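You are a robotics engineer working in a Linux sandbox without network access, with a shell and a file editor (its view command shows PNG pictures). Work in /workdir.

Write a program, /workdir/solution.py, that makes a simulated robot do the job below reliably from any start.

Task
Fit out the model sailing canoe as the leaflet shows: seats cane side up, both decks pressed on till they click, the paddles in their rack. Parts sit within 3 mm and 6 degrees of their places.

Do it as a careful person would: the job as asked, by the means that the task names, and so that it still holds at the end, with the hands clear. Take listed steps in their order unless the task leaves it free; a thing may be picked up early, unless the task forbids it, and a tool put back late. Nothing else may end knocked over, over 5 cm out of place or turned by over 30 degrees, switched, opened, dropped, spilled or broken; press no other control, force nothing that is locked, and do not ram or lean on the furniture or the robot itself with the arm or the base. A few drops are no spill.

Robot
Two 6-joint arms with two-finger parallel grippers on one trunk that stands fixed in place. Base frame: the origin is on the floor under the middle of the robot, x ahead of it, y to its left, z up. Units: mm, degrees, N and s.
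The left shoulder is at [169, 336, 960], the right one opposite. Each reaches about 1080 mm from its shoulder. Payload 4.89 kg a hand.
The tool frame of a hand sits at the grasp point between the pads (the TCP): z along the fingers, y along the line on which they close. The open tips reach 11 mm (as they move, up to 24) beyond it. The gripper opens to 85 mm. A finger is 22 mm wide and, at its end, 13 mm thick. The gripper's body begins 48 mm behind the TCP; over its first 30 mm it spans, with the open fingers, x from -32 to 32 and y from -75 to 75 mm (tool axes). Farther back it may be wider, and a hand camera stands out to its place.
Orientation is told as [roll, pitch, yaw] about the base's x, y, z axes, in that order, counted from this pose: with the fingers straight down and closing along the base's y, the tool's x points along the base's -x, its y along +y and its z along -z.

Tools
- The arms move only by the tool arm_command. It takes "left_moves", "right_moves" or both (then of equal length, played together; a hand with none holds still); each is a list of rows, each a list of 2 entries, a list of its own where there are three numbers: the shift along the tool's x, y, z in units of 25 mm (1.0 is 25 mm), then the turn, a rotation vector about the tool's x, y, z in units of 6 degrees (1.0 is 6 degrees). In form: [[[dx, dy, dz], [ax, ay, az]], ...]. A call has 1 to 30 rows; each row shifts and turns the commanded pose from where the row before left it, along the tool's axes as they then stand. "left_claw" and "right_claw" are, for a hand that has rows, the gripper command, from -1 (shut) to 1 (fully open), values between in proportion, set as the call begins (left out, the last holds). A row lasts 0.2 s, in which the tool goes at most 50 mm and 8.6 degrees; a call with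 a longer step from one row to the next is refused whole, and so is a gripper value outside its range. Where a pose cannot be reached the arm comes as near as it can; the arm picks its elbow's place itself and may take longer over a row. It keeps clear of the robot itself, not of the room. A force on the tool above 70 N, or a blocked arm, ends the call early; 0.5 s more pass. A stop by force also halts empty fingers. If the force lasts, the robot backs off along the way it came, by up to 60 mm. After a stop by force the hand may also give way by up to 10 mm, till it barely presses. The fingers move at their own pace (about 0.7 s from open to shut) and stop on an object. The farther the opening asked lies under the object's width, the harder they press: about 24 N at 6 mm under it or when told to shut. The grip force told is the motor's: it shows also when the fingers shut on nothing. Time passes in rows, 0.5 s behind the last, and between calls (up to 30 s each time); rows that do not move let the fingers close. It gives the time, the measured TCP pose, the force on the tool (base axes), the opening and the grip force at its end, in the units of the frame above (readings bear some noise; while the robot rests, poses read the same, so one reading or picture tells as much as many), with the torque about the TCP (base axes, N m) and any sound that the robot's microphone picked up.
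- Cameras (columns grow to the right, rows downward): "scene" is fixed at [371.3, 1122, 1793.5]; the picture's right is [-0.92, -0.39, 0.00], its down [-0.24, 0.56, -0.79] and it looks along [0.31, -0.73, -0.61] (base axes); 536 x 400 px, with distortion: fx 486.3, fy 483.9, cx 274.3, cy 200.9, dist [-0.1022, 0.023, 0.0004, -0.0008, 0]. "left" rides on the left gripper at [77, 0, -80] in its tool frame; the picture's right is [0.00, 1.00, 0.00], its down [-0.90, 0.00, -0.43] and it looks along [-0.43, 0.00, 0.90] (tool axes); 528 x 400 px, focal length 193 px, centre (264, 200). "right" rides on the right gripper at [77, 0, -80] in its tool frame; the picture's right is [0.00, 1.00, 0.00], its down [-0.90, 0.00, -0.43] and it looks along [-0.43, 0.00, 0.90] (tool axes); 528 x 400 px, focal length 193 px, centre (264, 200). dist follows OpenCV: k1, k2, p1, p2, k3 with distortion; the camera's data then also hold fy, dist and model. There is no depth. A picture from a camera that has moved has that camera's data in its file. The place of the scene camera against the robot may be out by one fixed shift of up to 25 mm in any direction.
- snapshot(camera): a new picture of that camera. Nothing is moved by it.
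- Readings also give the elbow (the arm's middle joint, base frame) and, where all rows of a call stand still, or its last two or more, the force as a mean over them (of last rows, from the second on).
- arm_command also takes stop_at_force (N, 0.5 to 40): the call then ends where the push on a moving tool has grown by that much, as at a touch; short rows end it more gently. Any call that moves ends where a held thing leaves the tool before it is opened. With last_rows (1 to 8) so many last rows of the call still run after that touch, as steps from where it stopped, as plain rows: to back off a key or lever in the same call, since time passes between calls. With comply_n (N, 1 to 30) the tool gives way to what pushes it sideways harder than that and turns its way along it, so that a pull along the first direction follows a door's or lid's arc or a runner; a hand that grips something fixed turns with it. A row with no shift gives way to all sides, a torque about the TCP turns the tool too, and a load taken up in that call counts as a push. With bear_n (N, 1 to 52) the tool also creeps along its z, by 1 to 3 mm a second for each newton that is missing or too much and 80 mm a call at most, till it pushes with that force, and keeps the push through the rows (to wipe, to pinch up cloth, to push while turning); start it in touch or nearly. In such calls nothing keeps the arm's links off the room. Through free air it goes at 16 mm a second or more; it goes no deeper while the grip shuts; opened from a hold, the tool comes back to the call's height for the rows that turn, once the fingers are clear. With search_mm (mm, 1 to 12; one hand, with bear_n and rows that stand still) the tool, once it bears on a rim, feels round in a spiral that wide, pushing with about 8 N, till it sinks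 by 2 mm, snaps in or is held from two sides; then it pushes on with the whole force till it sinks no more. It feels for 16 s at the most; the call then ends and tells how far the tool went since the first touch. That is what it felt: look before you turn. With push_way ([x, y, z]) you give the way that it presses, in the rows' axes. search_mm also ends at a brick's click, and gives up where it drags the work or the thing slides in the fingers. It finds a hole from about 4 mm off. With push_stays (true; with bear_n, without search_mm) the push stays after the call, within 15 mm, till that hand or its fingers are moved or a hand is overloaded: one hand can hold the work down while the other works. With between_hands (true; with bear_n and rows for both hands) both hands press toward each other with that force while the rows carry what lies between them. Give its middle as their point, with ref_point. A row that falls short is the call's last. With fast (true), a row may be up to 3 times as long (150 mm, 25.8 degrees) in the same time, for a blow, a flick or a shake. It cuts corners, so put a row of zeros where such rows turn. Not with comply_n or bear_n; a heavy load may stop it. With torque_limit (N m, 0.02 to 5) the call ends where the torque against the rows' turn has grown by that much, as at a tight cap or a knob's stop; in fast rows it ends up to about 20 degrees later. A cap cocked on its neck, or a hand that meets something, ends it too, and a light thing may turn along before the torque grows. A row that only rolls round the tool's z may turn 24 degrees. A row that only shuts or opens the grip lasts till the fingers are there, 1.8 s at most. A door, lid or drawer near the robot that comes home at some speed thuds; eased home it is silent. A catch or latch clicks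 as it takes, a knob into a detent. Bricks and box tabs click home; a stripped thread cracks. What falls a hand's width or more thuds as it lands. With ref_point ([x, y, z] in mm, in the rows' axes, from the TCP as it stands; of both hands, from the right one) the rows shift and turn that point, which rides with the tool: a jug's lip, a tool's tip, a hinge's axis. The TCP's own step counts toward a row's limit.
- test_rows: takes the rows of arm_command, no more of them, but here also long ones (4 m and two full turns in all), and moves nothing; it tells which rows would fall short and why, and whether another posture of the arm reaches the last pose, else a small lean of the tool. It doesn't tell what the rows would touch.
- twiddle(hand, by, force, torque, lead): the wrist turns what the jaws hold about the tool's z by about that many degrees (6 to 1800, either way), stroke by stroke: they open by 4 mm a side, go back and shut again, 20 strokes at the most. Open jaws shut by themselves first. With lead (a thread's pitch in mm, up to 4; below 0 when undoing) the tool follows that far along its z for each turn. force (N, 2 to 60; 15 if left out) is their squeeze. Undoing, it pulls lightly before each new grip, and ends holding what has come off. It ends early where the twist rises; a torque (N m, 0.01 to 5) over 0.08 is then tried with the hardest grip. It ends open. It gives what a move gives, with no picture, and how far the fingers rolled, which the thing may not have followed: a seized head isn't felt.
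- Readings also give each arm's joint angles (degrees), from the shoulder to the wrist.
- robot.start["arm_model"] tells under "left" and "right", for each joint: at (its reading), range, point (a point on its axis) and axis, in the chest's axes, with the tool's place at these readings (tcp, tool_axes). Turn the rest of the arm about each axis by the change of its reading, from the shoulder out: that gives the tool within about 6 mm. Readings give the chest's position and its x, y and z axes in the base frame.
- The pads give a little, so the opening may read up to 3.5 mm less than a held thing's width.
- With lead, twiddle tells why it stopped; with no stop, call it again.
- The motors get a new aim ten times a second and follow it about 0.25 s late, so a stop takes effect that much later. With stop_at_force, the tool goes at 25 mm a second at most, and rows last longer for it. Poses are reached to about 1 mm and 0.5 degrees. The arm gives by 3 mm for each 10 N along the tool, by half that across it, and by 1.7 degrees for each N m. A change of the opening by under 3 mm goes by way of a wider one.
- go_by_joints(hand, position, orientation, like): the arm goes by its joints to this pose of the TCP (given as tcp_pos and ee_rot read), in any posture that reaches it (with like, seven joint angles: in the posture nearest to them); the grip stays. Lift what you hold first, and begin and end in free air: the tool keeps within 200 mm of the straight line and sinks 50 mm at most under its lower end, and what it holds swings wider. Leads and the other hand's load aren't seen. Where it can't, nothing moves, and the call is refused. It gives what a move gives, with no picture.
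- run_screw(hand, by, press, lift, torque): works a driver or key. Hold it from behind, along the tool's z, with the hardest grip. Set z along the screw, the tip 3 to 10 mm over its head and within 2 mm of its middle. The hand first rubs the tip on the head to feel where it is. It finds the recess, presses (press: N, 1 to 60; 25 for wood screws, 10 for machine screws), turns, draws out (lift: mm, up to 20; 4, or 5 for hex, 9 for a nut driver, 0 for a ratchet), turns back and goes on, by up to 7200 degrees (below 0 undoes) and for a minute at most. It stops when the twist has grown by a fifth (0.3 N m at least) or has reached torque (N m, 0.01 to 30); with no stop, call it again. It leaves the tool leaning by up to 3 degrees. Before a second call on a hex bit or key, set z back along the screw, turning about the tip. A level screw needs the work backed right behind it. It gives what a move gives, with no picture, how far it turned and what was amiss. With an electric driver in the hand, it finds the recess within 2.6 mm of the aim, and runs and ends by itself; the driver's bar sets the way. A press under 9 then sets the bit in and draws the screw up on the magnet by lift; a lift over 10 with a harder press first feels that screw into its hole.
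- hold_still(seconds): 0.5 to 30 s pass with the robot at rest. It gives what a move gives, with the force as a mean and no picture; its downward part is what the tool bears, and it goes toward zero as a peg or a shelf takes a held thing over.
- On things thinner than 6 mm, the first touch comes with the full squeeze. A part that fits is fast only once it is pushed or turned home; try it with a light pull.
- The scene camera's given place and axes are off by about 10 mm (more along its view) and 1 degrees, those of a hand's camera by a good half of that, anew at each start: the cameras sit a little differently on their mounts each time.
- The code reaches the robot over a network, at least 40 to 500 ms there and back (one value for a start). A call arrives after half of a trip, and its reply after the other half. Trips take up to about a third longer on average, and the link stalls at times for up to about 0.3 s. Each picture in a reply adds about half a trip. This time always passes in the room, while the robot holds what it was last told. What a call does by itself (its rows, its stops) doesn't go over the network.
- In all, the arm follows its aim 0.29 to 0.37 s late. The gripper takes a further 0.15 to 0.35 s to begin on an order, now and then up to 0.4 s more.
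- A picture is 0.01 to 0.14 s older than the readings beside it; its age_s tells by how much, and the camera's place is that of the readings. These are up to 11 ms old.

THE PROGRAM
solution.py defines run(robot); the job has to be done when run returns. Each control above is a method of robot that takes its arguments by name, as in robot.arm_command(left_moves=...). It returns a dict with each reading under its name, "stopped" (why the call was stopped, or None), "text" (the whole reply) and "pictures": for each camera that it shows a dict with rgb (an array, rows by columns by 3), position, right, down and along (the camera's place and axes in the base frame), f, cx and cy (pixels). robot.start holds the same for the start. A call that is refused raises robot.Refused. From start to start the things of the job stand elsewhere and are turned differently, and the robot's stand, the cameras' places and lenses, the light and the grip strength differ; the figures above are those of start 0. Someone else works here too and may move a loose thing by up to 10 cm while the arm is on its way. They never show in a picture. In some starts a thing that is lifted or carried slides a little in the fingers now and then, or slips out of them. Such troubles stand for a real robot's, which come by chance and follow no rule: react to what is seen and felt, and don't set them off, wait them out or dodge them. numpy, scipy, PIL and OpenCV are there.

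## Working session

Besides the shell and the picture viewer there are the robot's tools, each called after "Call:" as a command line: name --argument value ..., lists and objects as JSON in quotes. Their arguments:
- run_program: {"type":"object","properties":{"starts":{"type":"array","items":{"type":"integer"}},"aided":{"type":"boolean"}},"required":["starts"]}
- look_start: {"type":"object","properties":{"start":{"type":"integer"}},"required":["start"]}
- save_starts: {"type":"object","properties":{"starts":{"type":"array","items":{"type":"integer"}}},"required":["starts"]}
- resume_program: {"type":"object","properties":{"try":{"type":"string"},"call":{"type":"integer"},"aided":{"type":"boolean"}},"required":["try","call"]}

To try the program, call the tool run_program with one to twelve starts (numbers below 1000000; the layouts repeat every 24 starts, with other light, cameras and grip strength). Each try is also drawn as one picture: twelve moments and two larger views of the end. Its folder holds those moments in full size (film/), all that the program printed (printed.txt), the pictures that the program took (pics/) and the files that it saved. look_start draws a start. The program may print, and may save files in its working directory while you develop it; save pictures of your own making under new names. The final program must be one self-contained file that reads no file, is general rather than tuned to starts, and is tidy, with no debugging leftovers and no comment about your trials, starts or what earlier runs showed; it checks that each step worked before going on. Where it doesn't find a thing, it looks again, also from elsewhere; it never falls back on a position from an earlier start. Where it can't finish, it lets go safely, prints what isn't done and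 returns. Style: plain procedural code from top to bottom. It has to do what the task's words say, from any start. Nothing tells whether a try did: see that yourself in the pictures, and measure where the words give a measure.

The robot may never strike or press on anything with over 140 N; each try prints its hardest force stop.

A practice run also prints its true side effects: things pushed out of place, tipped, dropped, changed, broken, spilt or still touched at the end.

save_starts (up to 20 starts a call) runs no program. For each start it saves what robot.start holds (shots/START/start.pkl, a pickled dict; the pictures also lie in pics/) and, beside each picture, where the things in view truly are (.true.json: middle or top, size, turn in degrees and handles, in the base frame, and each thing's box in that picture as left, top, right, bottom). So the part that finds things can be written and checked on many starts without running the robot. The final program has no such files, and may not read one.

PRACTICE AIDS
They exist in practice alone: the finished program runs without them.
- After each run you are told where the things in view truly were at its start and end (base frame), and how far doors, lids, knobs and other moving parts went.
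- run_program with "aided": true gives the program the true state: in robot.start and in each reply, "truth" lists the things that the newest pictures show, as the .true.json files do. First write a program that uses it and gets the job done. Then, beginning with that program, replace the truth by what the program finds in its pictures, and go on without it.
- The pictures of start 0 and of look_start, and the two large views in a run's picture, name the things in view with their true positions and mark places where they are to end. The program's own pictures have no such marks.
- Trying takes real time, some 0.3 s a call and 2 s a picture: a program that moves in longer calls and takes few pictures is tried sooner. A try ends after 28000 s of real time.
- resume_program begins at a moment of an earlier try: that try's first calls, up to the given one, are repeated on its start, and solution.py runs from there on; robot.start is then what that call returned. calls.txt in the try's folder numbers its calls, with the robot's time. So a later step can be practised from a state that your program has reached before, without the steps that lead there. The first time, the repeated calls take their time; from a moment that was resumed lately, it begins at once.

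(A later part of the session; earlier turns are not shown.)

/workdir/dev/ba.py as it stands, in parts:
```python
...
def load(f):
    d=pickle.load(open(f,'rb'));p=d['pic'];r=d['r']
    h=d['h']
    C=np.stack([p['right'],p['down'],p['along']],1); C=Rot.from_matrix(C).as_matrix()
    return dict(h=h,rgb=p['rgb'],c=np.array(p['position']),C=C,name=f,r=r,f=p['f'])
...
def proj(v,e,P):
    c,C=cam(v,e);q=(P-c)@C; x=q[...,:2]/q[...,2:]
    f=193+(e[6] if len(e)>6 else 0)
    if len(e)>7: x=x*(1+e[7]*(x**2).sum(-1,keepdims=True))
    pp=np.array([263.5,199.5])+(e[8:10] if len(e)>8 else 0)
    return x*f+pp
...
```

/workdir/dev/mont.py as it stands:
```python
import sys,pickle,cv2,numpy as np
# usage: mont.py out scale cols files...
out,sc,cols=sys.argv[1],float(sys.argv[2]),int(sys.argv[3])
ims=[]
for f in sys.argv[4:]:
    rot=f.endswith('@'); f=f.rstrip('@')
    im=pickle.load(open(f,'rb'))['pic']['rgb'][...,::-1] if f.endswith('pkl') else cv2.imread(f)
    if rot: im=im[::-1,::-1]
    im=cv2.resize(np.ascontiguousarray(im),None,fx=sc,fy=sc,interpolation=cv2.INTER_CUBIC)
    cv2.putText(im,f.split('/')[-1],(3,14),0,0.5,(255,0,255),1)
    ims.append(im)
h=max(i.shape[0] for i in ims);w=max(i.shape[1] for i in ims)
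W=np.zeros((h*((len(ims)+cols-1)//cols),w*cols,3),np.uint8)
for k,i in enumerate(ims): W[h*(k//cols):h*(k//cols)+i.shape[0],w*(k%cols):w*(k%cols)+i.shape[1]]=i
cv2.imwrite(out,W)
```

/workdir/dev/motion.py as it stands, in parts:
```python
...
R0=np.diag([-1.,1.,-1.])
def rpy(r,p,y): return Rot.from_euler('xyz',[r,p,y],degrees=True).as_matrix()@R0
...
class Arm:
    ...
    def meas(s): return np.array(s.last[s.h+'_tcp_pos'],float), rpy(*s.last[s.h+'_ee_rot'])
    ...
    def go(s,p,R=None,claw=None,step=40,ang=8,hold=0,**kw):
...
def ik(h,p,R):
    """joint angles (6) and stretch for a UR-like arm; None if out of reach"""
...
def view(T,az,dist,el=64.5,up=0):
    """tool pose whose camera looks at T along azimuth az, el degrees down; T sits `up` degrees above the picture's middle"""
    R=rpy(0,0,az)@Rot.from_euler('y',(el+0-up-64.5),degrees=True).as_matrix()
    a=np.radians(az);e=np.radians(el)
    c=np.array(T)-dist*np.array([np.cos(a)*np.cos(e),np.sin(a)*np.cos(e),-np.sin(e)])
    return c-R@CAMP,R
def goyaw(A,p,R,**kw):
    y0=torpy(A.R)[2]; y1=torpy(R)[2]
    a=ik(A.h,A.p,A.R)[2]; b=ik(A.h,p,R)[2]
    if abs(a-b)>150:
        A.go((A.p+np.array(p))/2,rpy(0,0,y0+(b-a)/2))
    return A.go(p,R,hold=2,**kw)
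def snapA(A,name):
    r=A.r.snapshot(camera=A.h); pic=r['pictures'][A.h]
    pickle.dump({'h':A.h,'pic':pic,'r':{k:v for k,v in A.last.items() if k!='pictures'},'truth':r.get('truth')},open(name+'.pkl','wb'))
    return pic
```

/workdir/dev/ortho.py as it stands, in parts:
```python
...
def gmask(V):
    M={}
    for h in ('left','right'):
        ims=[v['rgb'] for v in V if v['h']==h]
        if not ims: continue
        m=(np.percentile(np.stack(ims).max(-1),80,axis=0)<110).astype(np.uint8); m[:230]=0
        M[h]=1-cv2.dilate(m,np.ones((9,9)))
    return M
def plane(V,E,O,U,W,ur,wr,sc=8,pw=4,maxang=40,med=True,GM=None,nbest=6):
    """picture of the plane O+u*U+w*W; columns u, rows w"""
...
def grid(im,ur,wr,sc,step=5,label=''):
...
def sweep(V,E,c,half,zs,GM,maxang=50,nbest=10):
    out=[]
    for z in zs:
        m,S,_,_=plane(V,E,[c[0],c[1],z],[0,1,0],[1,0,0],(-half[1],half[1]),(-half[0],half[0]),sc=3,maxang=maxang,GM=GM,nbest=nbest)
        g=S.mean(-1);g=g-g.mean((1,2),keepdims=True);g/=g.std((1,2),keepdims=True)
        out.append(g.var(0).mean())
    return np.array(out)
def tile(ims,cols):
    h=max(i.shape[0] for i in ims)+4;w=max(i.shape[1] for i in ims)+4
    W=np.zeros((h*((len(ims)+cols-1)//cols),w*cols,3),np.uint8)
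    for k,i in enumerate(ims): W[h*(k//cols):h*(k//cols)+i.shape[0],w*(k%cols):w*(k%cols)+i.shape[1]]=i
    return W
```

View /workdir/pics/m.png

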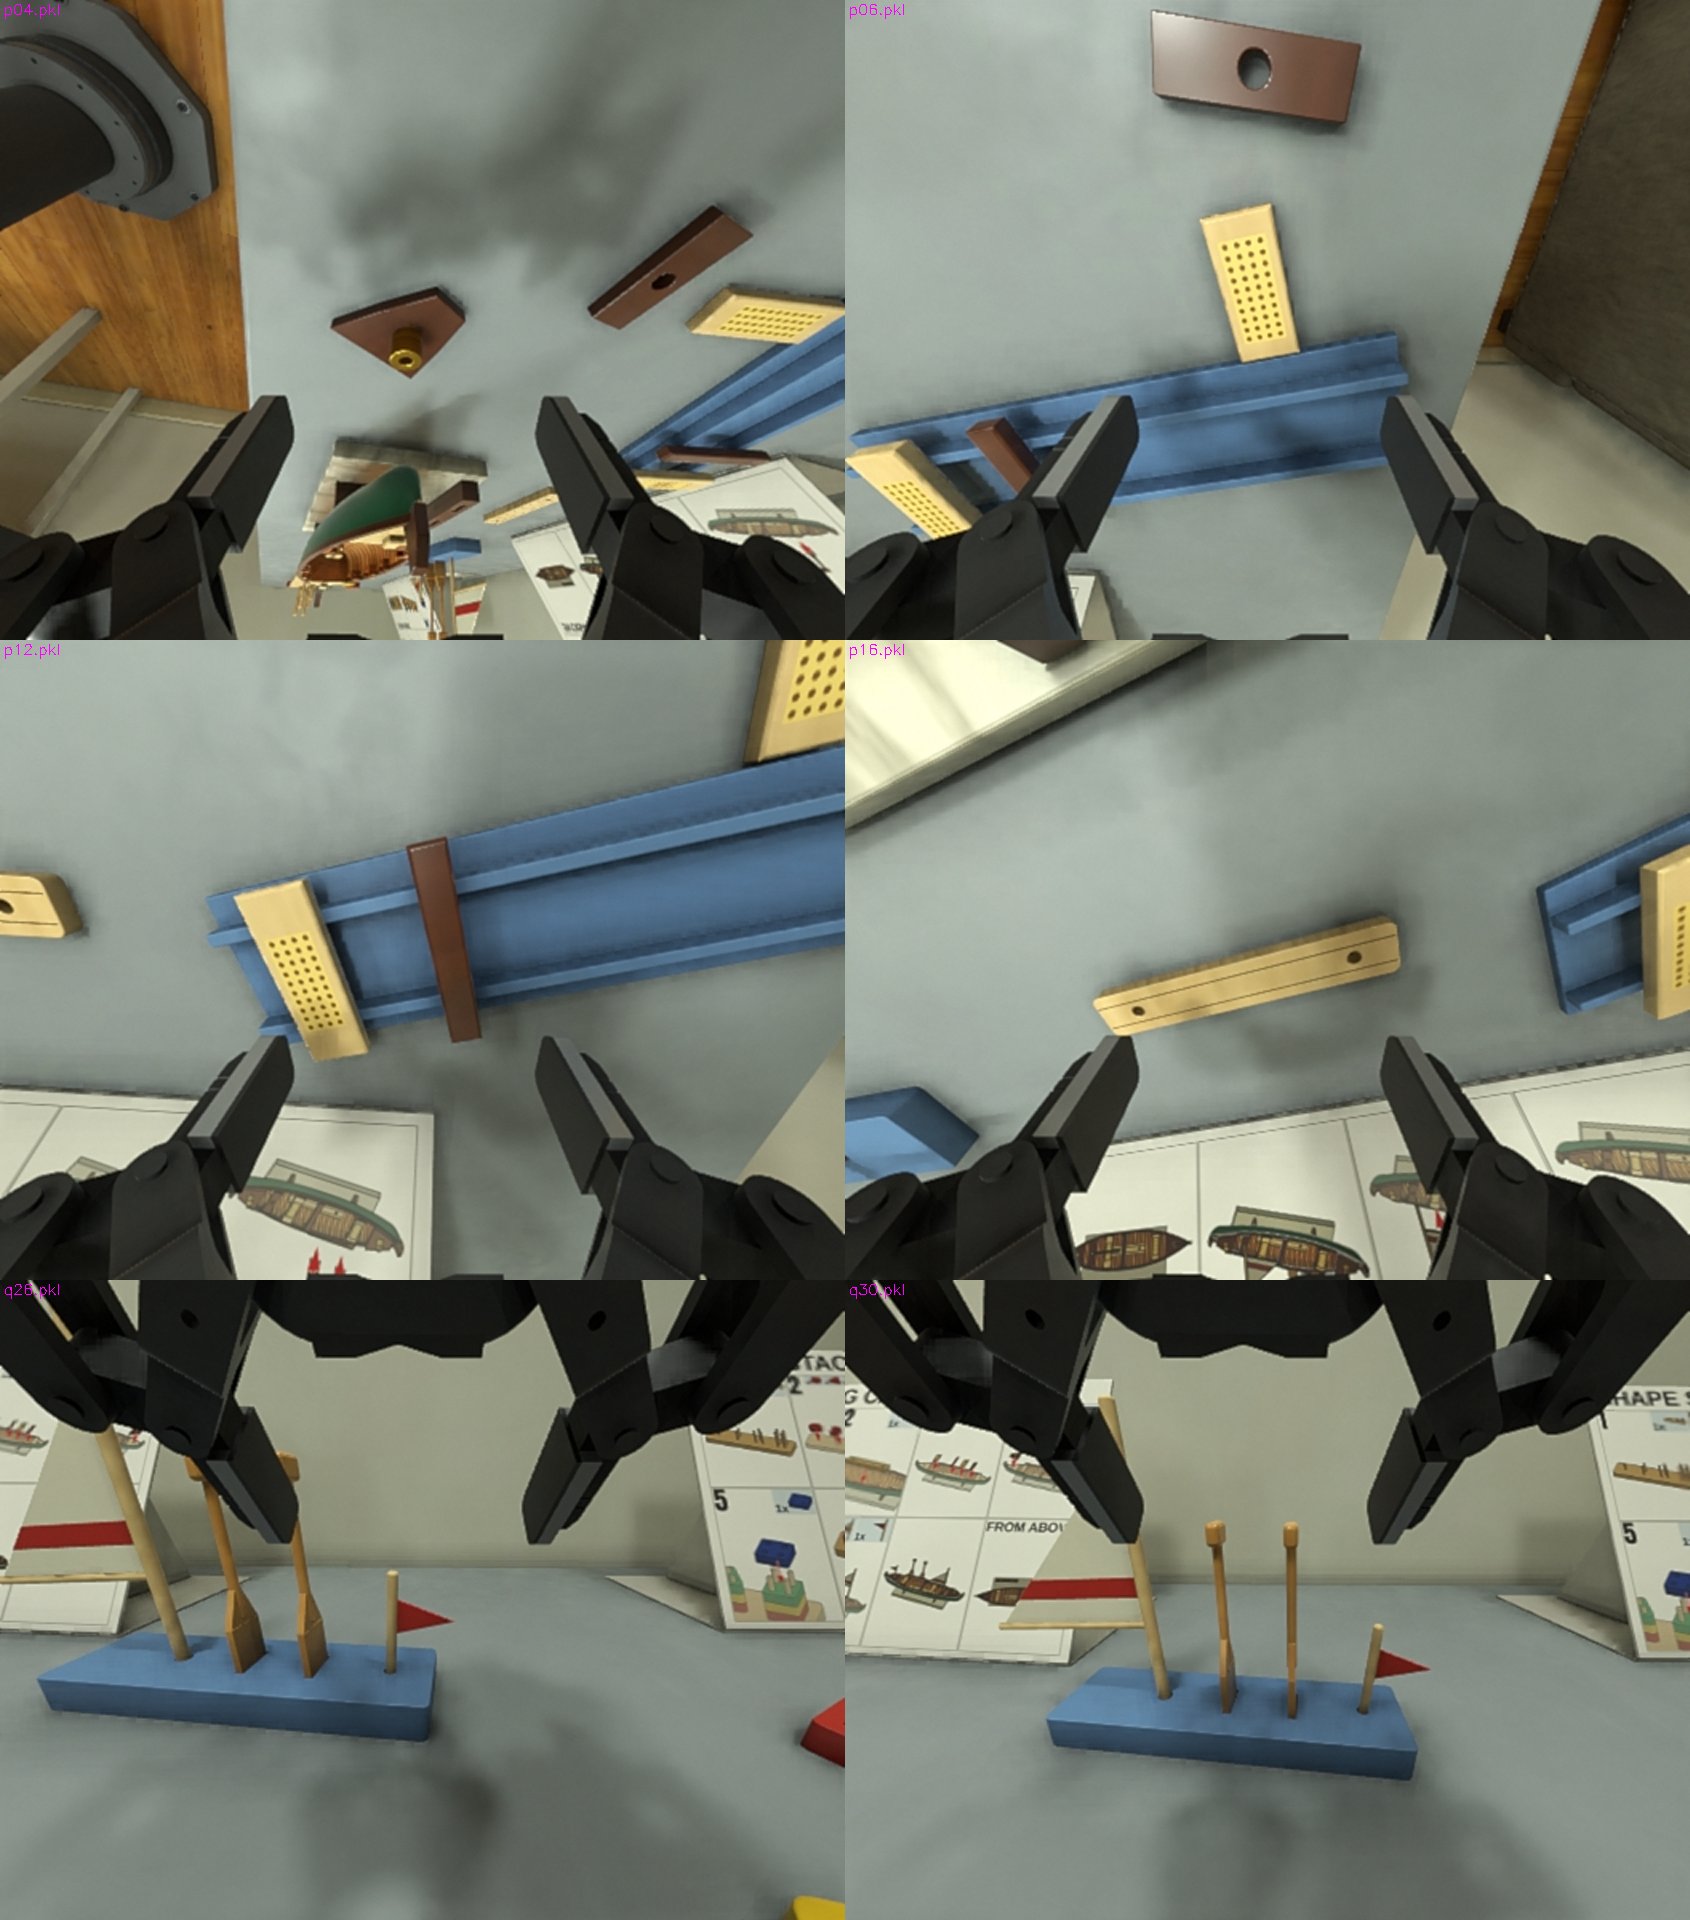

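```bash
cd /workdir/dev; cat > h2.py <<'E'
from ortho import *
V0=[load(f) for f in sorted(glob.glob('/workdir/runs/006_start4/h*.pkl'))]
V=V0+[load(f) for f in sorted(glob.glob('/workdir/runs/007_start4/*.pkl'))];E=pickle.load(open('/workdir/dev/E4.pkl','rb'));GM=gmask(V0)
def ax(yaw): a=np.radians(yaw);return np.array([np.cos(a),np.sin(a),0]),np.array([-np.sin(a),np.cos(a),0])
E
cat > t.py <<'E'
from h2 import *
for k,(c,h) in {'stern knob':((666,313),(6,6)),'bow knob':((769,-314),(7,7)),'seat':((830,384),(15,8)),'thw':((759,385),(7,7)),'long':((942,218),(15,8)),'fb':((914,92),(6,6))}.items():
    zs=np.arange(738,775,0.5); s=sweep(V,E,c,h,zs,GM,maxang=50,nbest=8); print(k,zs[s.argmin()],s.min())
ims=[];sc=8
for c,yaw,ur,wr,lab in (((666,313,746),-119,(-36,36),(-38,38),'stern'),((666,313,764),-119,(-15,15),(-15,15),'sk'),((769,-314,746),-176,(-36,36),(-38,38),'bow'),((769,-314,764),-176,(-15,15),(-15,15),'bk'),
   ((830,384,748),102,(-18,18),(-38,38),'short'),((759,385,748),-7,(-15,15),(-38,38),'thw'),((942,218,764),-77,(-18,18),(-45,45),'long'),((930,274,764),-77,(-12,12),(-48,48),'yoke')):
    U,W=ax(yaw)
    m,S,_,_=plane(V,E,c,U,W,ur,wr,sc=sc,GM=GM,nbest=4,pw=4,maxang=50)
    ims.append(grid(m,ur,wr,sc,5,lab))
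def row(ims):
    H=max(i.shape[0] for i in ims);return np.hstack([np.pad(i,((0,H-i.shape[0]),(0,4),(0,0))) for i in ims])
U,W=ax(-93);m,_,_,_=plane(V,E,(911,37,749),U,W,(-80,80),(-18,18),sc=4,GM=GM,nbest=4,pw=1,maxang=50);fb=grid(m,(-80,80),(-18,18),4,5)
a=row(ims[:4]);b=row(ims[4:]+[fb]);w=max(a.shape[1],b.shape[1])
cv2.imwrite('/workdir/pics/m.png',np.vstack([np.pad(x,((0,0),(0,w-x.shape[1]),(0,0))) for x in (a,b)]))
E
time python3 t.py
```

```text
stern knob 764.5 0.1788189
bow knob 762.5 0.27685004
seat 749.0 0.14353728
thw 749.0 0.31669745
long 764.5 0.10084316
fb 750.0 0.040022355
real	0m13.613s
user	0m11.747s
sys	0m0.709s
```

View /workdir/pics/m.png

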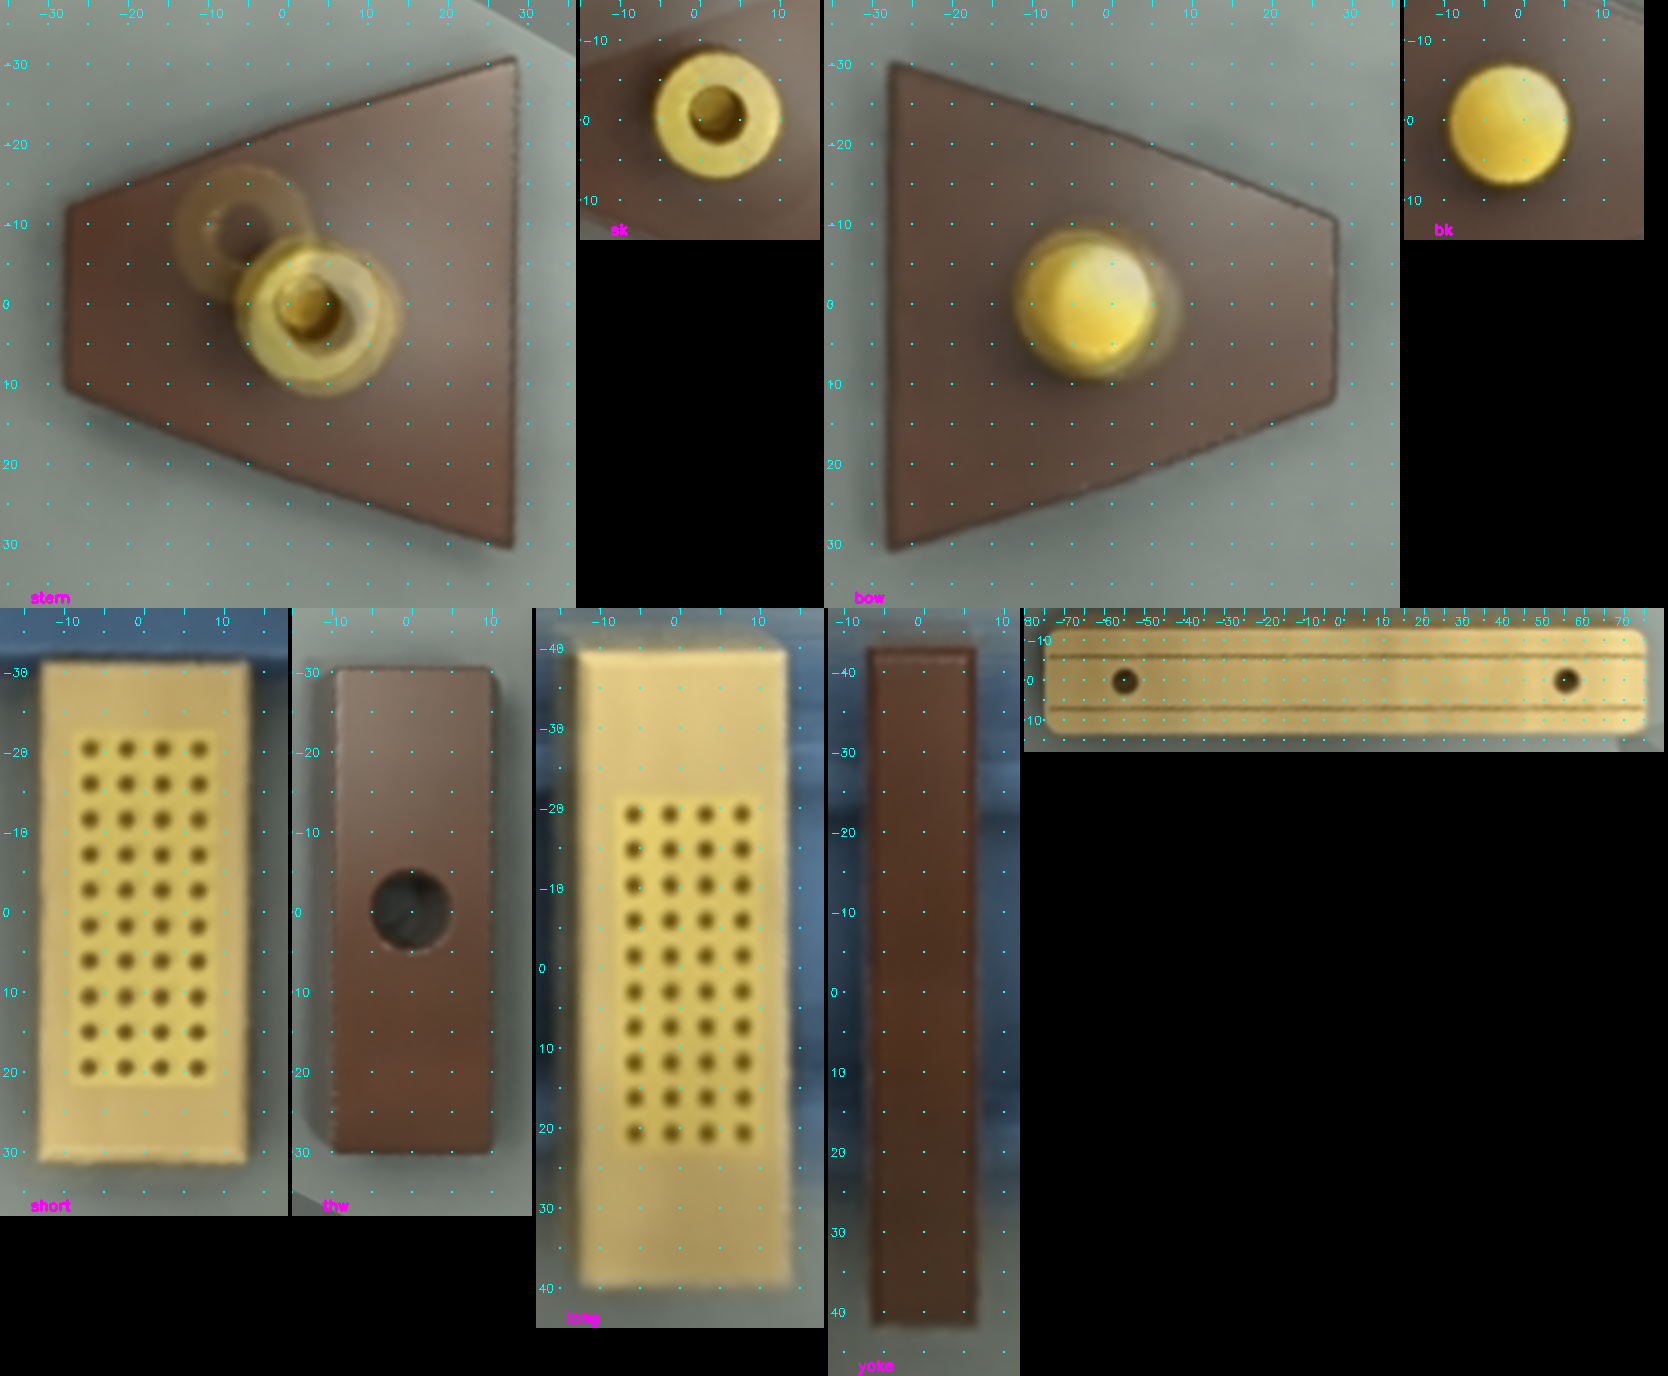

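```bash
cd /workdir/dev; cat > t.py <<'E'
from h2 import *
import ortho
def row(ims):
    H=max(i.shape[0] for i in ims);return np.hstack([np.pad(i,((0,H-i.shape[0]),(0,4),(0,0))) for i in ims])
U,W=ax(-96)
def one(v,O,U,Wd,ur,wr,sc):
    us=np.arange(ur[0],ur[1],1/sc)+.5/sc;ws=np.arange(wr[0],wr[1],1/sc)+.5/sc
    P=np.array(O)+us[None,:,None]*U+ws[:,None,None]*np.array(Wd)
    uv=proj(v,E[v['h']],P).astype(np.float32)
    return grid(cv2.remap(v['rgb'],uv[...,0],uv[...,1],cv2.INTER_CUBIC),ur,wr,sc,10,v['name'][-7:])
g={v['name'][-7:-4]:v for v in V}
ims=[one(g[k],(936,-304,740),U,(0,0,-1),(-170,140),(-205,10),3) for k in ('q30','q33','q32','q34')]
cv2.imwrite('/workdir/pics/m.png',tile(ims,2))
E
time python3 t.py
```

```text
real	0m3.190s
user	0m2.396s
sys	0m0.335s
```

View /workdir/pics/m.png

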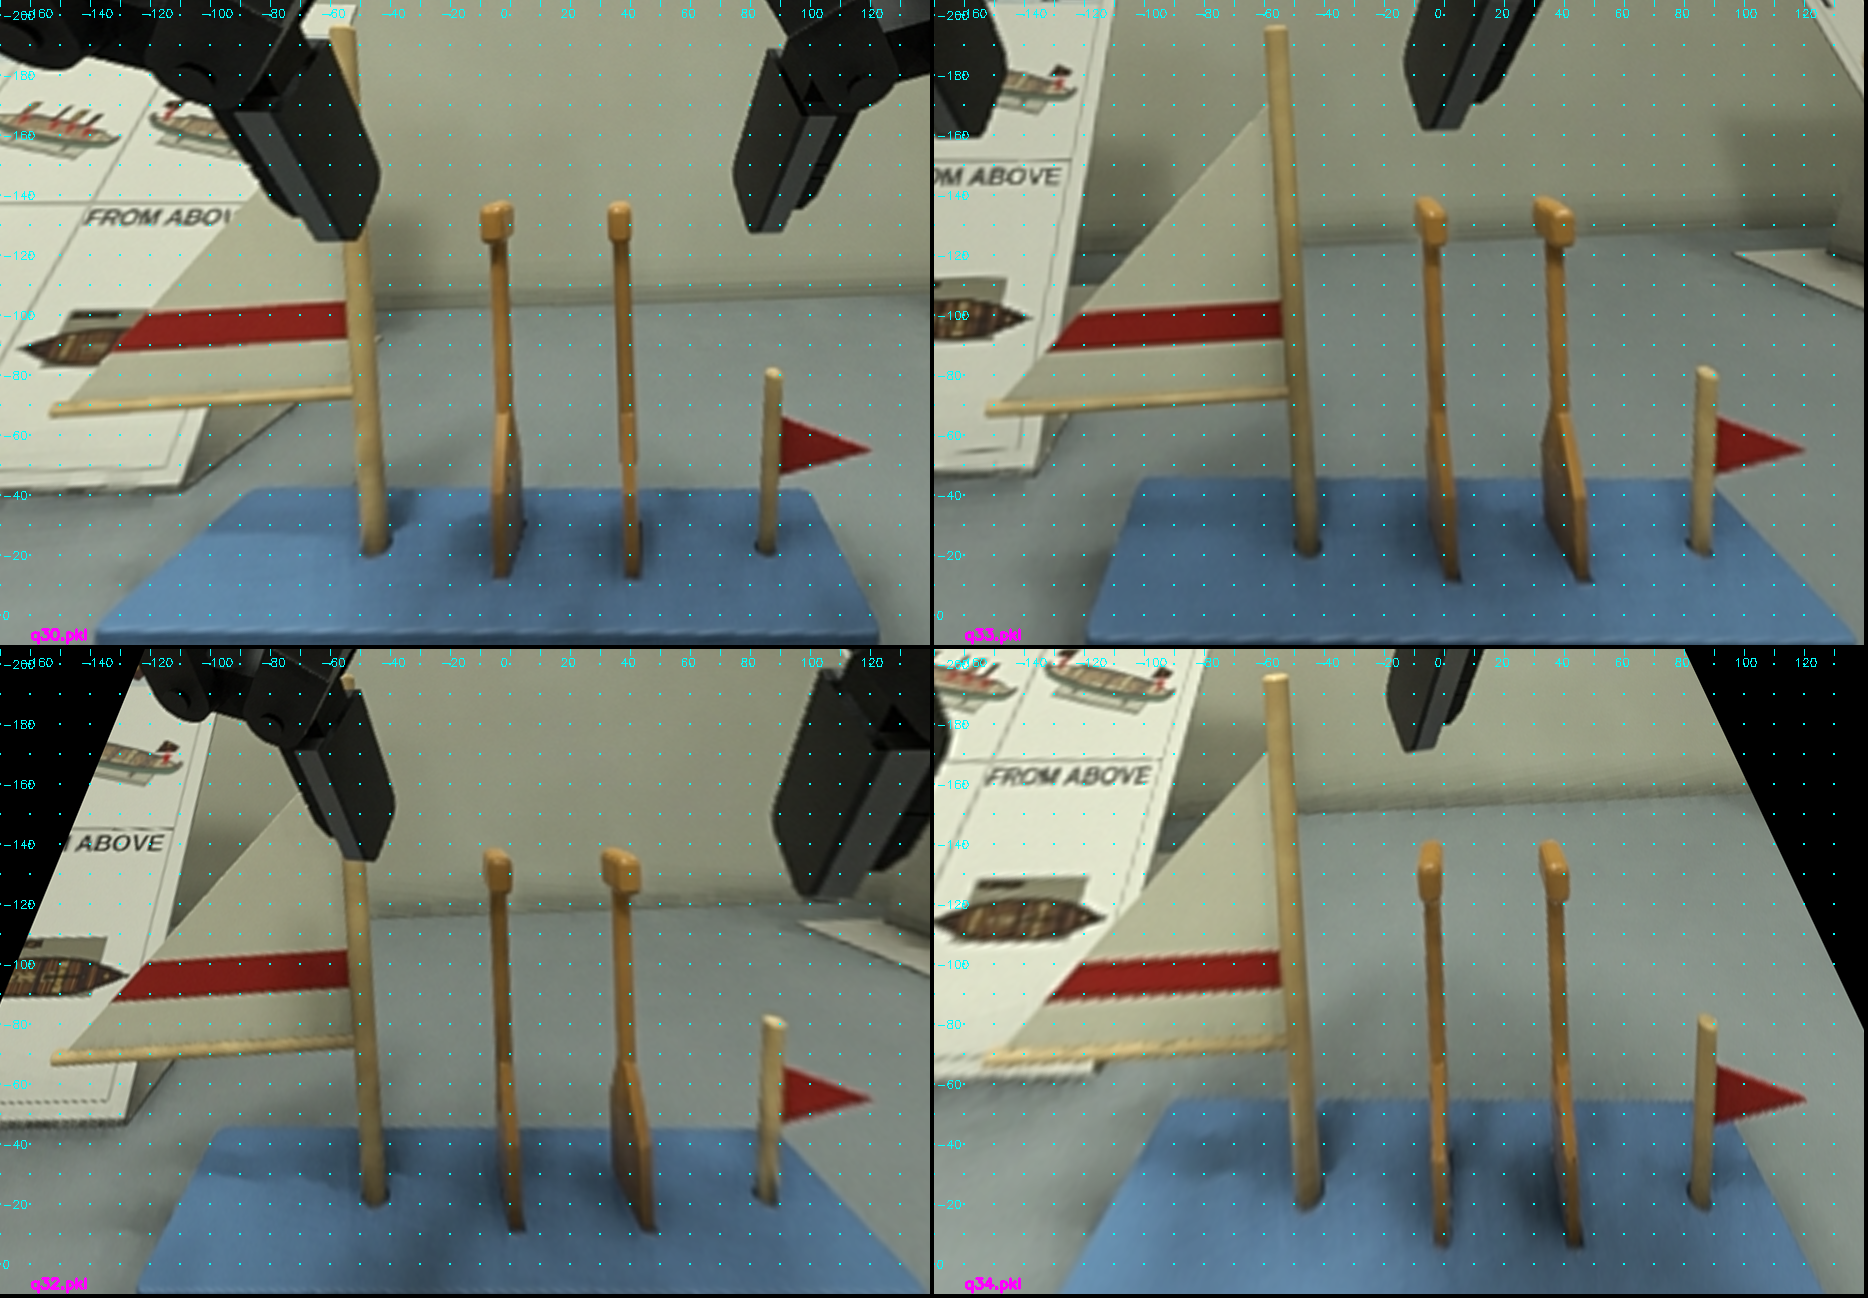

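```bash
cd /workdir; cat dev/motion.py > solution.py; cat >> solution.py <<'E'
def run(robot):
    L=Arm(robot,'left');Rr=Arm(robot,'right')
    n=0
    # left hand hangs, right camera looks along +y at it
    P=np.array([560,100,1030.])
    for yaw,claws in ((-90,(1,-0.05,-0.4,-1)),(0,(-0.4,))):
        goyaw(L,P,rpy(0,0,yaw))
        p,R=view(P+[0,0,60],90,260,10)
        print(p,ik('right',p,R))
        if n==0:
            Rr.go([500,-350,1050],rpy(0,0,45))
        goyaw(Rr,p,R)
        for c in claws:
            r=L.go(P,claw=c,hold=6); print(c,r['left_finger_gap'],r['left_finger_force'],r['left_tcp_pos'])
            snapA(L,'gl%d'%n); Rr.last=L.last; snapA(Rr,'gr%d'%n); n+=1
    Rr.go([450,-400,1050],rpy(0,0,45))
    goyaw(L,[640,450,900],R0)
    for c in (1,0.5,0,-0.2,-0.4,-0.65,-0.95):
        L.go([640,450,775],R0,claw=c,hold=4)
        r=L.go([640,450,746],step=1,stop_at_force=3)
        print(c,r['left_finger_gap'],r['left_tcp_pos'],r['left_ft_force'],r['stopped'],r['time'])
        r=robot.hold_still(seconds=1); print('   ',r['left_tcp_pos'],r['left_ft_force'])
        r=L.go([640,450,775],R0,hold=3); print('   back',r['left_tcp_pos'],r['left_ee_rot'])
        L.p,L.R=L.meas()
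    print(r['text'])
    r=L.go([640,450,850],R0,hold=5);print(r['left_tcp_pos'])
    for d in ([.3,0,0],[.3,0,0],[-.3,0,0],[-.3,0,0],[0,.3,0],[0,.3,0],[0,-.3,0],[0,-.3,0],[0,0,.3],[0,0,-.3],[30,0,0],[-30,0,0],[0,30,0],[0,-30,0]):
        r=L.go(L.p+d,hold=0);r2=robot.hold_still(seconds=0.5);r3=robot.hold_still(seconds=1)
        pic=robot.snapshot(camera='left')['pictures']['left']
        print(d,r['left_tcp_pos'],r2['left_tcp_pos'],r3['left_tcp_pos'],r3['left_ee_rot'],pic['position'],pic['along'])
E
```

```text
(no output)
```

Call:
run_program --starts '[4]' --aided true

```text
start 4: the program ran to its end; ended at 150 s after 107 calls; force stops 0; side effects: none; picture: runs/008_start4/film.png
truly, at the start (base frame, mm): short seat middle [830.0, 384.0, 744.0], turned 102.0 degrees; carrying yoke middle [930.0, 274.0, 760.0], turned -77.0 degrees; long seat middle [942.0, 218.0, 760.0], turned -77.0 degrees; mast thwart middle [759.0, 385.0, 744.0], turned -7.0 degrees; floor board middle [911.0, 37.0, 744.0], turned -93.0 degrees; mast middle [947.0, -204.0, 838.0], turned -96.0 degrees; pennant middle [925.0, -405.0, 783.0], turned 84.0 degrees; paddle middle [936.0, -302.0, 811.0], turned -6.0 degrees; paddle middle [932.0, -343.0, 811.0], turned -6.0 degrees; bow deck middle [769.0, -314.0, 752.0], turned -176.0 degrees; stern deck middle [666.0, 313.0, 752.0], turned -119.0 degrees; canoe hull middle [722.0, 10.0, 789.0], turned -90.0 degrees
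truly, at the end (base frame, mm): short seat middle [830.0, 384.0, 744.0], turned 102.0 degrees; carrying yoke middle [930.0, 274.0, 760.0], turned -77.0 degrees; long seat middle [942.0, 218.0, 760.0], turned -77.0 degrees; mast thwart middle [759.0, 385.0, 744.0], turned -7.0 degrees; floor board middle [911.0, 37.0, 744.0], turned -93.0 degrees; mast middle [947.0, -204.0, 838.0], turned -96.0 degrees; pennant middle [925.0, -405.0, 783.0], turned 84.0 degrees; paddle middle [936.0, -302.0, 811.0], turned -6.0 degrees; paddle middle [932.0, -343.0, 811.0], turned -6.0 degrees; bow deck middle [769.0, -314.0, 752.0], turned -176.0 degrees; stern deck middle [666.0, 313.0, 752.0], turned -119.0 degrees; parts rest middle [920.0, 318.0, 748.0], turned -77.0 degrees
, 0.7, 0.2]
right_mean force: [0.06, 0.08, -0.08]
right_ft_torque: [-0.01, 0.01, -0.03]
right_finger_gap: 85.0
right_finger_force: 0.0
right_joint angles: [-16.9, -16.2, 0.0, 117.2, 101.1, 90.0, -61.8]
right_elbow: [-53.7, -379.5, 1369.9]
left joints allow a turn about the tool's z of: [150.0, -190.0]
chest position: [-0.0, 0.0, 959.9]
chest axes: [[1.0, 0.0, 0.0], [0.0, 1.0, 0.0], [0.0, 0.0, 1.0]]
[639.7, 449.0, 853.4]
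[0.3, 0, 0] [639.7, 449.0, 853.4] [639.7, 449.0, 853.4] [639.7, 449.0, 853.4] [0.0, 0.0, -0.1] [562.6 449.  933.9] [ 4.311e-01 -6.000e-04 -9.023e-01]
[0.3, 0, 0] [639.5, 449.0, 852.3] [639.5, 449.0, 852.3] [639.5, 449.0, 852.3] [0.0, 0.0, -0.1] [562.5 449.  932.9] [ 4.309e-01 -4.000e-04 -9.023e-01]
[-0.3, 0, 0] [639.0, 449.8, 851.2] [639.0, 449.8, 851.2] [639.0, 449.8, 851.2] [0.0, 0.0, -0.1] [562.2 449.9 932. ] [ 4.308e-01 -5.000e-04 -9.024e-01]
[-0.3, 0, 0] [639.0, 449.8, 851.2] [639.0, 449.8, 851.2] [639.0, 449.8, 851.2] [0.0, 0.0, -0.1] [562.2 449.9 932. ] [ 4.308e-01 -5.000e-04 -9.024e-01]
[0, 0.3, 0] [639.0, 449.8, 851.2] [639.0, 449.8, 851.2] [639.0, 449.8, 851.2] [0.0, 0.0, -0.1] [562.2 449.9 932. ] [ 4.308e-01 -5.000e-04 -9.024e-01]
[0, 0.3, 0] [639.0, 449.8, 851.2] [639.0, 449.8, 851.2] [639.0, 449.8, 851.2] [0.0, 0.0, -0.1] [562.2 449.9 932. ] [ 4.308e-01 -6.000e-04 -9.024e-01]
[0, -0.3, 0] [639.3, 450.0, 850.2] [639.3, 450.0, 850.2] [639.3, 450.0, 850.2] [0.0, 0.0, -0.1] [562.1 450.  930.8] [ 0.4308 -0.001  -0.9024]
[0, -0.3, 0] [639.3, 450.0, 850.2] [639.3, 450.0, 850.2] [639.3, 450.0, 850.2] [0.0, 0.0, -0.1] [562.1 450.  930.8] [ 0.4308 -0.001  -0.9024]
[0, 0, 0.3] [638.2, 449.5, 850.2] [638.2, 449.6, 850.2] [638.2, 449.6, 850.2] [0.0, 0.0, -0.1] [561.2 449.6 930.7] [ 4.309e-01 -9.000e-04 -9.023e-01]
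[0, 0, -0.3] [638.7, 451.1, 850.4] [638.8, 451.0, 850.3] [638.8, 451.0, 850.3] [0.0, 0.0, -0.1] [561.7 451.  931. ] [ 4.306e-01 -6.000e-04 -9.025e-01]
[30, 0, 0] [668.7, 450.7, 849.7] [668.7, 450.8, 849.9] [668.7, 450.8, 849.9] [0.0, 0.0, -0.1] [591.9 450.9 930.5] [ 4.308e-01 -3.000e-04 -9.024e-01]
[-30, 0, 0] [637.5, 451.7, 849.8] [637.7, 451.7, 849.6] [637.7, 451.7, 849.6] [0.0, 0.0, -0.1] [560.8 451.7 930.2] [ 4.311e-01 -9.000e-04 -9.023e-01]
[0, 30, 0] [638.6, 481.0, 849.5] [638.5, 481.1, 849.6] [638.6, 481.1, 849.6] [0.0, 0.0, -0.1] [561.4 481.2 930.4] [ 0.431  -0.001  -0.9023]
[0, -30, 0] [637.8, 451.0, 850.6] [638.2, 451.0, 850.4] [638.2, 451.0, 850.4] [0.0, 0.0, -0.1] [561.1 451.1 931.2] [ 4.308e-01 -7.000e-04 -9.024e-01]
```

```bash
cd /workdir; d=runs/008_start4; head -48 $d/printed.txt | cut -c1-250; python3 dev/mont.py pics/m.png 1.2 3 $d/gr0.pkl@ $d/gr2.pkl@ $d/gr4.pkl@ $d/gl1.pkl $d/gl2.pkl $d/gl3.pkl
```

```text
[ 560.          -46.20664672 1151.37918465] (np.float64(523.2132482059748), np.float64(4.835566161914628), np.float64(81.7113903781732))
1 84.9 0.0 [559.5, 101.2, 1028.6]
-0.05 40.9 0.0 [559.5, 101.2, 1028.6]
-0.4 25.5 0.0 [559.5, 101.1, 1028.6]
-1 0.0 20.3 [559.4, 101.1, 1028.6]
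[ 560.          -46.20664672 1151.37918465] (np.float64(523.2132482059748), np.float64(4.835566161914628), np.float64(81.7113903781732))
-0.4 25.8 0.0 [559.8, 99.3, 1029.1]
stopped stopped in row 27 (left hand): the force on the tool changed by as much as was asked; the commanded pose now lies on the row's line, as far along as the tool got [640. 450. 746.] [639.4 449.9 750.6]
1 85.2 [639.4, 449.9, 750.6] [-0.2, 0.4, 1.5] stopped in row 27 (left hand): the force on the tool changed by as much as was asked; the commanded pose now lies on the row's line, as far along as the tool got 41.7
    [639.4, 449.9, 750.6] [0.0, -0.8, 0.6]
   back [639.7, 451.8, 775.4] [0.0, 0.0, -0.1]
stopped stopped in row 19 (left hand): the force on the tool changed by as much as was asked; the commanded pose now lies on the row's line, as far along as the tool got [640. 450. 746.] [640.8 448.7 757.8]
0.5 64.5 [640.8, 448.7, 757.8] [-0.1, -0.1, 0.7] stopped in row 19 (left hand): the force on the tool changed by as much as was asked; the commanded pose now lies on the row's line, as far along as the tool got 50.9
    [640.7, 449.3, 757.7] [-0.1, 0.1, -0.2]
   back [640.8, 451.2, 774.5] [0.0, 0.0, -0.1]
stopped stopped in row 16 (left hand): the force on the tool changed by as much as was asked; the commanded pose now lies on the row's line, as far along as the tool got [640. 450. 746.] [638.7 448.6 762.1]
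0 42.4 [638.7, 448.6, 762.1] [0.1, -0.2, 1.3] stopped in row 16 (left hand): the force on the tool changed by as much as was asked; the commanded pose now lies on the row's line, as far along as the tool got 59.6
    [639.7, 448.9, 762.2] [0.1, -0.6, -0.6]
   back [640.0, 450.0, 775.4] [0.0, 0.0, -0.1]
stopped stopped in row 15 (left hand): the force on the tool changed by as much as was asked; the commanded pose now lies on the row's line, as far along as the tool got [640. 450. 746.] [640.6 448.9 763.1]
-0.2 34.5 [640.6, 448.9, 763.1] [-0.7, 0.1, 0.0] stopped in row 15 (left hand): the force on the tool changed by as much as was asked; the commanded pose now lies on the row's line, as far along as the tool got 68.0
    [640.6, 448.9, 763.1] [0.0, 0.0, 0.2]
   back [639.6, 450.8, 774.9] [0.0, 0.0, 0.4]
stopped stopped in row 14 (left hand): the force on the tool changed by as much as was asked; the commanded pose now lies on the row's line, as far along as the tool got [640. 450. 746.] [641.1 450.3 763.8]
-0.4 25.1 [641.1, 450.3, 763.8] [1.5, -0.4, 0.0] stopped in row 14 (left hand): the force on the tool changed by as much as was asked; the commanded pose now lies on the row's line, as far along as the tool got 76.3
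    [641.0, 450.3, 763.8] [0.0, 0.5, 0.0]
   back [640.1, 450.3, 774.4] [0.0, 0.0, -0.1]
stopped stopped in row 14 (left hand): the force on the tool changed by as much as was asked; the commanded pose now lies on the row's line, as far along as the tool got [640. 450. 746.] [639.2 448.5 764.3]
-0.65 14.5 [639.2, 448.5, 764.3] [0.3, 0.6, -0.3] stopped in row 14 (left hand): the force on the tool changed by as much as was asked; the commanded pose now lies on the row's line, as far along as the tool got 84.6
    [639.2, 448.5, 764.4] [-0.3, -0.2, 0.5]
   back [640.4, 450.7, 776.6] [0.0, 0.0, -0.1]
stopped stopped in row 11 (left hand): the force on the tool changed by as much as was asked; the commanded pose now lies on the row's line, as far along as the tool got [640. 450. 746.] [639.5 450.  764.1]
-0.95 2.8 [639.5, 450.0, 764.1] [0.6, -0.2, 0.0] stopped in row 11 (left hand): the force on the tool changed by as much as was asked; the commanded pose now lies on the row's line, as far along as the tool got 92.4
    [639.6, 450.0, 764.1] [0.1, -0.2, -0.3]
   back [640.9, 449.5, 775.2] [0.0, 0.0, -0.1]
time: 95.5
left_tcp_pos: [640.9, 449.5, 775.2]
left_ee_rot: [0.0, 0.0, -0.1]
left_ft_force: [0.0, 0.8, 0.1]
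left_mean force: [-0.01, 0.01, 0.18]
left_ft_torque: [0.0, -0.01, 0.04]
left_finger_gap: 2.8
left_finger_force: 0.0
left_joint angles: [-16.2, 31.3, 0.0, 110.0, 141.3, 90.0, -16.4]
left_elbow: [275.3, 474.6, 1323.0]
right_tcp_pos: [450.0, -398.6, 1051.8]
right_ee_rot: [-0.2, -0.1, 44.9]
right_ft_force: [0.4, 0.7, 0.2]
```

View /workdir/pics/m.png

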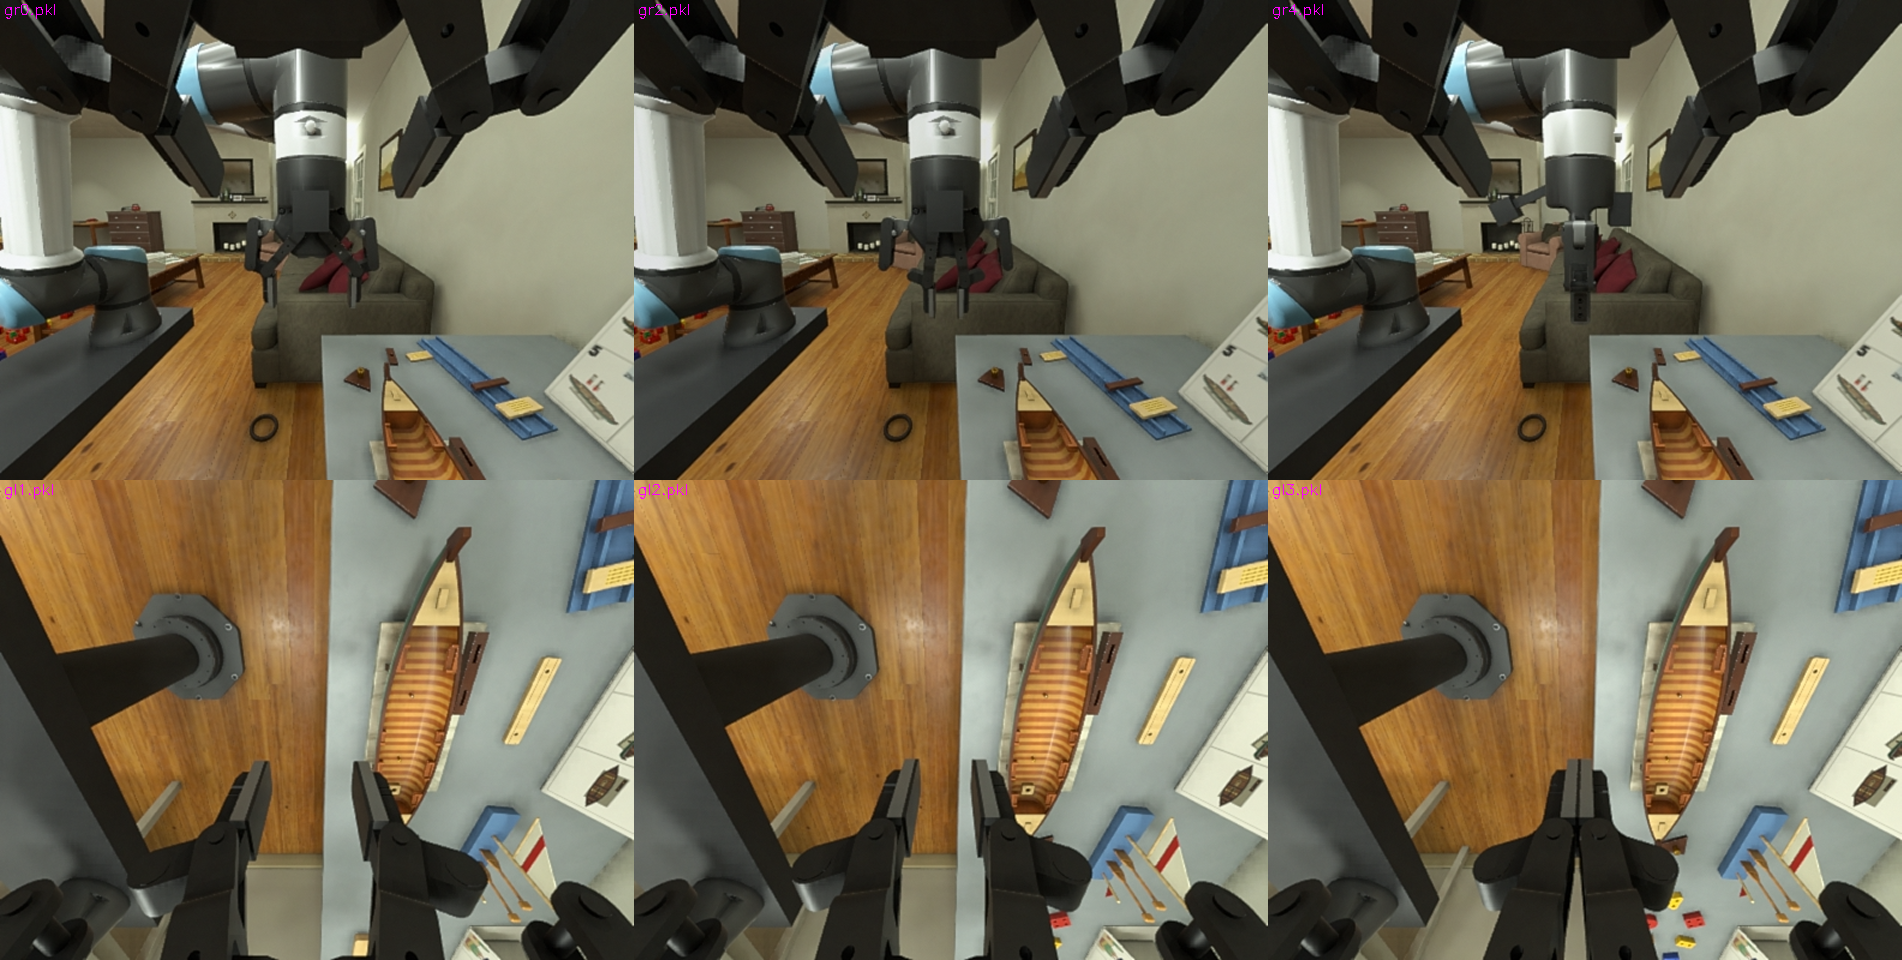

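```bash
cd /workdir; cat dev/motion.py > solution.py; cat >> solution.py <<'E'
def run(robot):
    L=Arm(robot,'left')
    def path(pts,**kw):
        rows=[];p=L.p
        for q in pts:
            rows.append([list(L.R.T@(q-p)/25),[0,0,0]]);p=q
        L.p=p;L.last=robot.arm_command(left_moves=rows,**kw)
        return np.round(np.array(L.last['left_tcp_pos'])-p,1).tolist()+L.last['left_ee_rot']
    P=np.array([700,150,900.])
    L.go(P,R0)
    print('zero rows')
    for i in range(8): print(path([P]))
    print('long zero')
    for i in range(4): print(path([P]*15))
    for ax in range(3):
        print('ramp',ax)
        e=np.eye(3)[ax]
        for i in list(range(1,9))+list(range(7,-1,-1)): print(i*0.5,path([P+e*i*0.5]))
    print('same approach')
    for i in range(6):
        path([P+[0,0,10]]*2); print(path([P+[0,0,10-k] for k in range(1,11)]))
    print('dither')
    for i in range(8):
        path([P+np.random.uniform(-15,15,3)]*2)
        print(path([P+np.array([np.cos(k*1.57),np.sin(k*1.57),np.cos(k*1.57+2)])*3*(1-k/16) for k in range(17)]))
    print('random from')
    for i in range(8):
        path([P+np.random.uniform(-15,15,3)]*2)
        print(path([P]*3),path([P]*3))
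E
```

```text
(no output)
```

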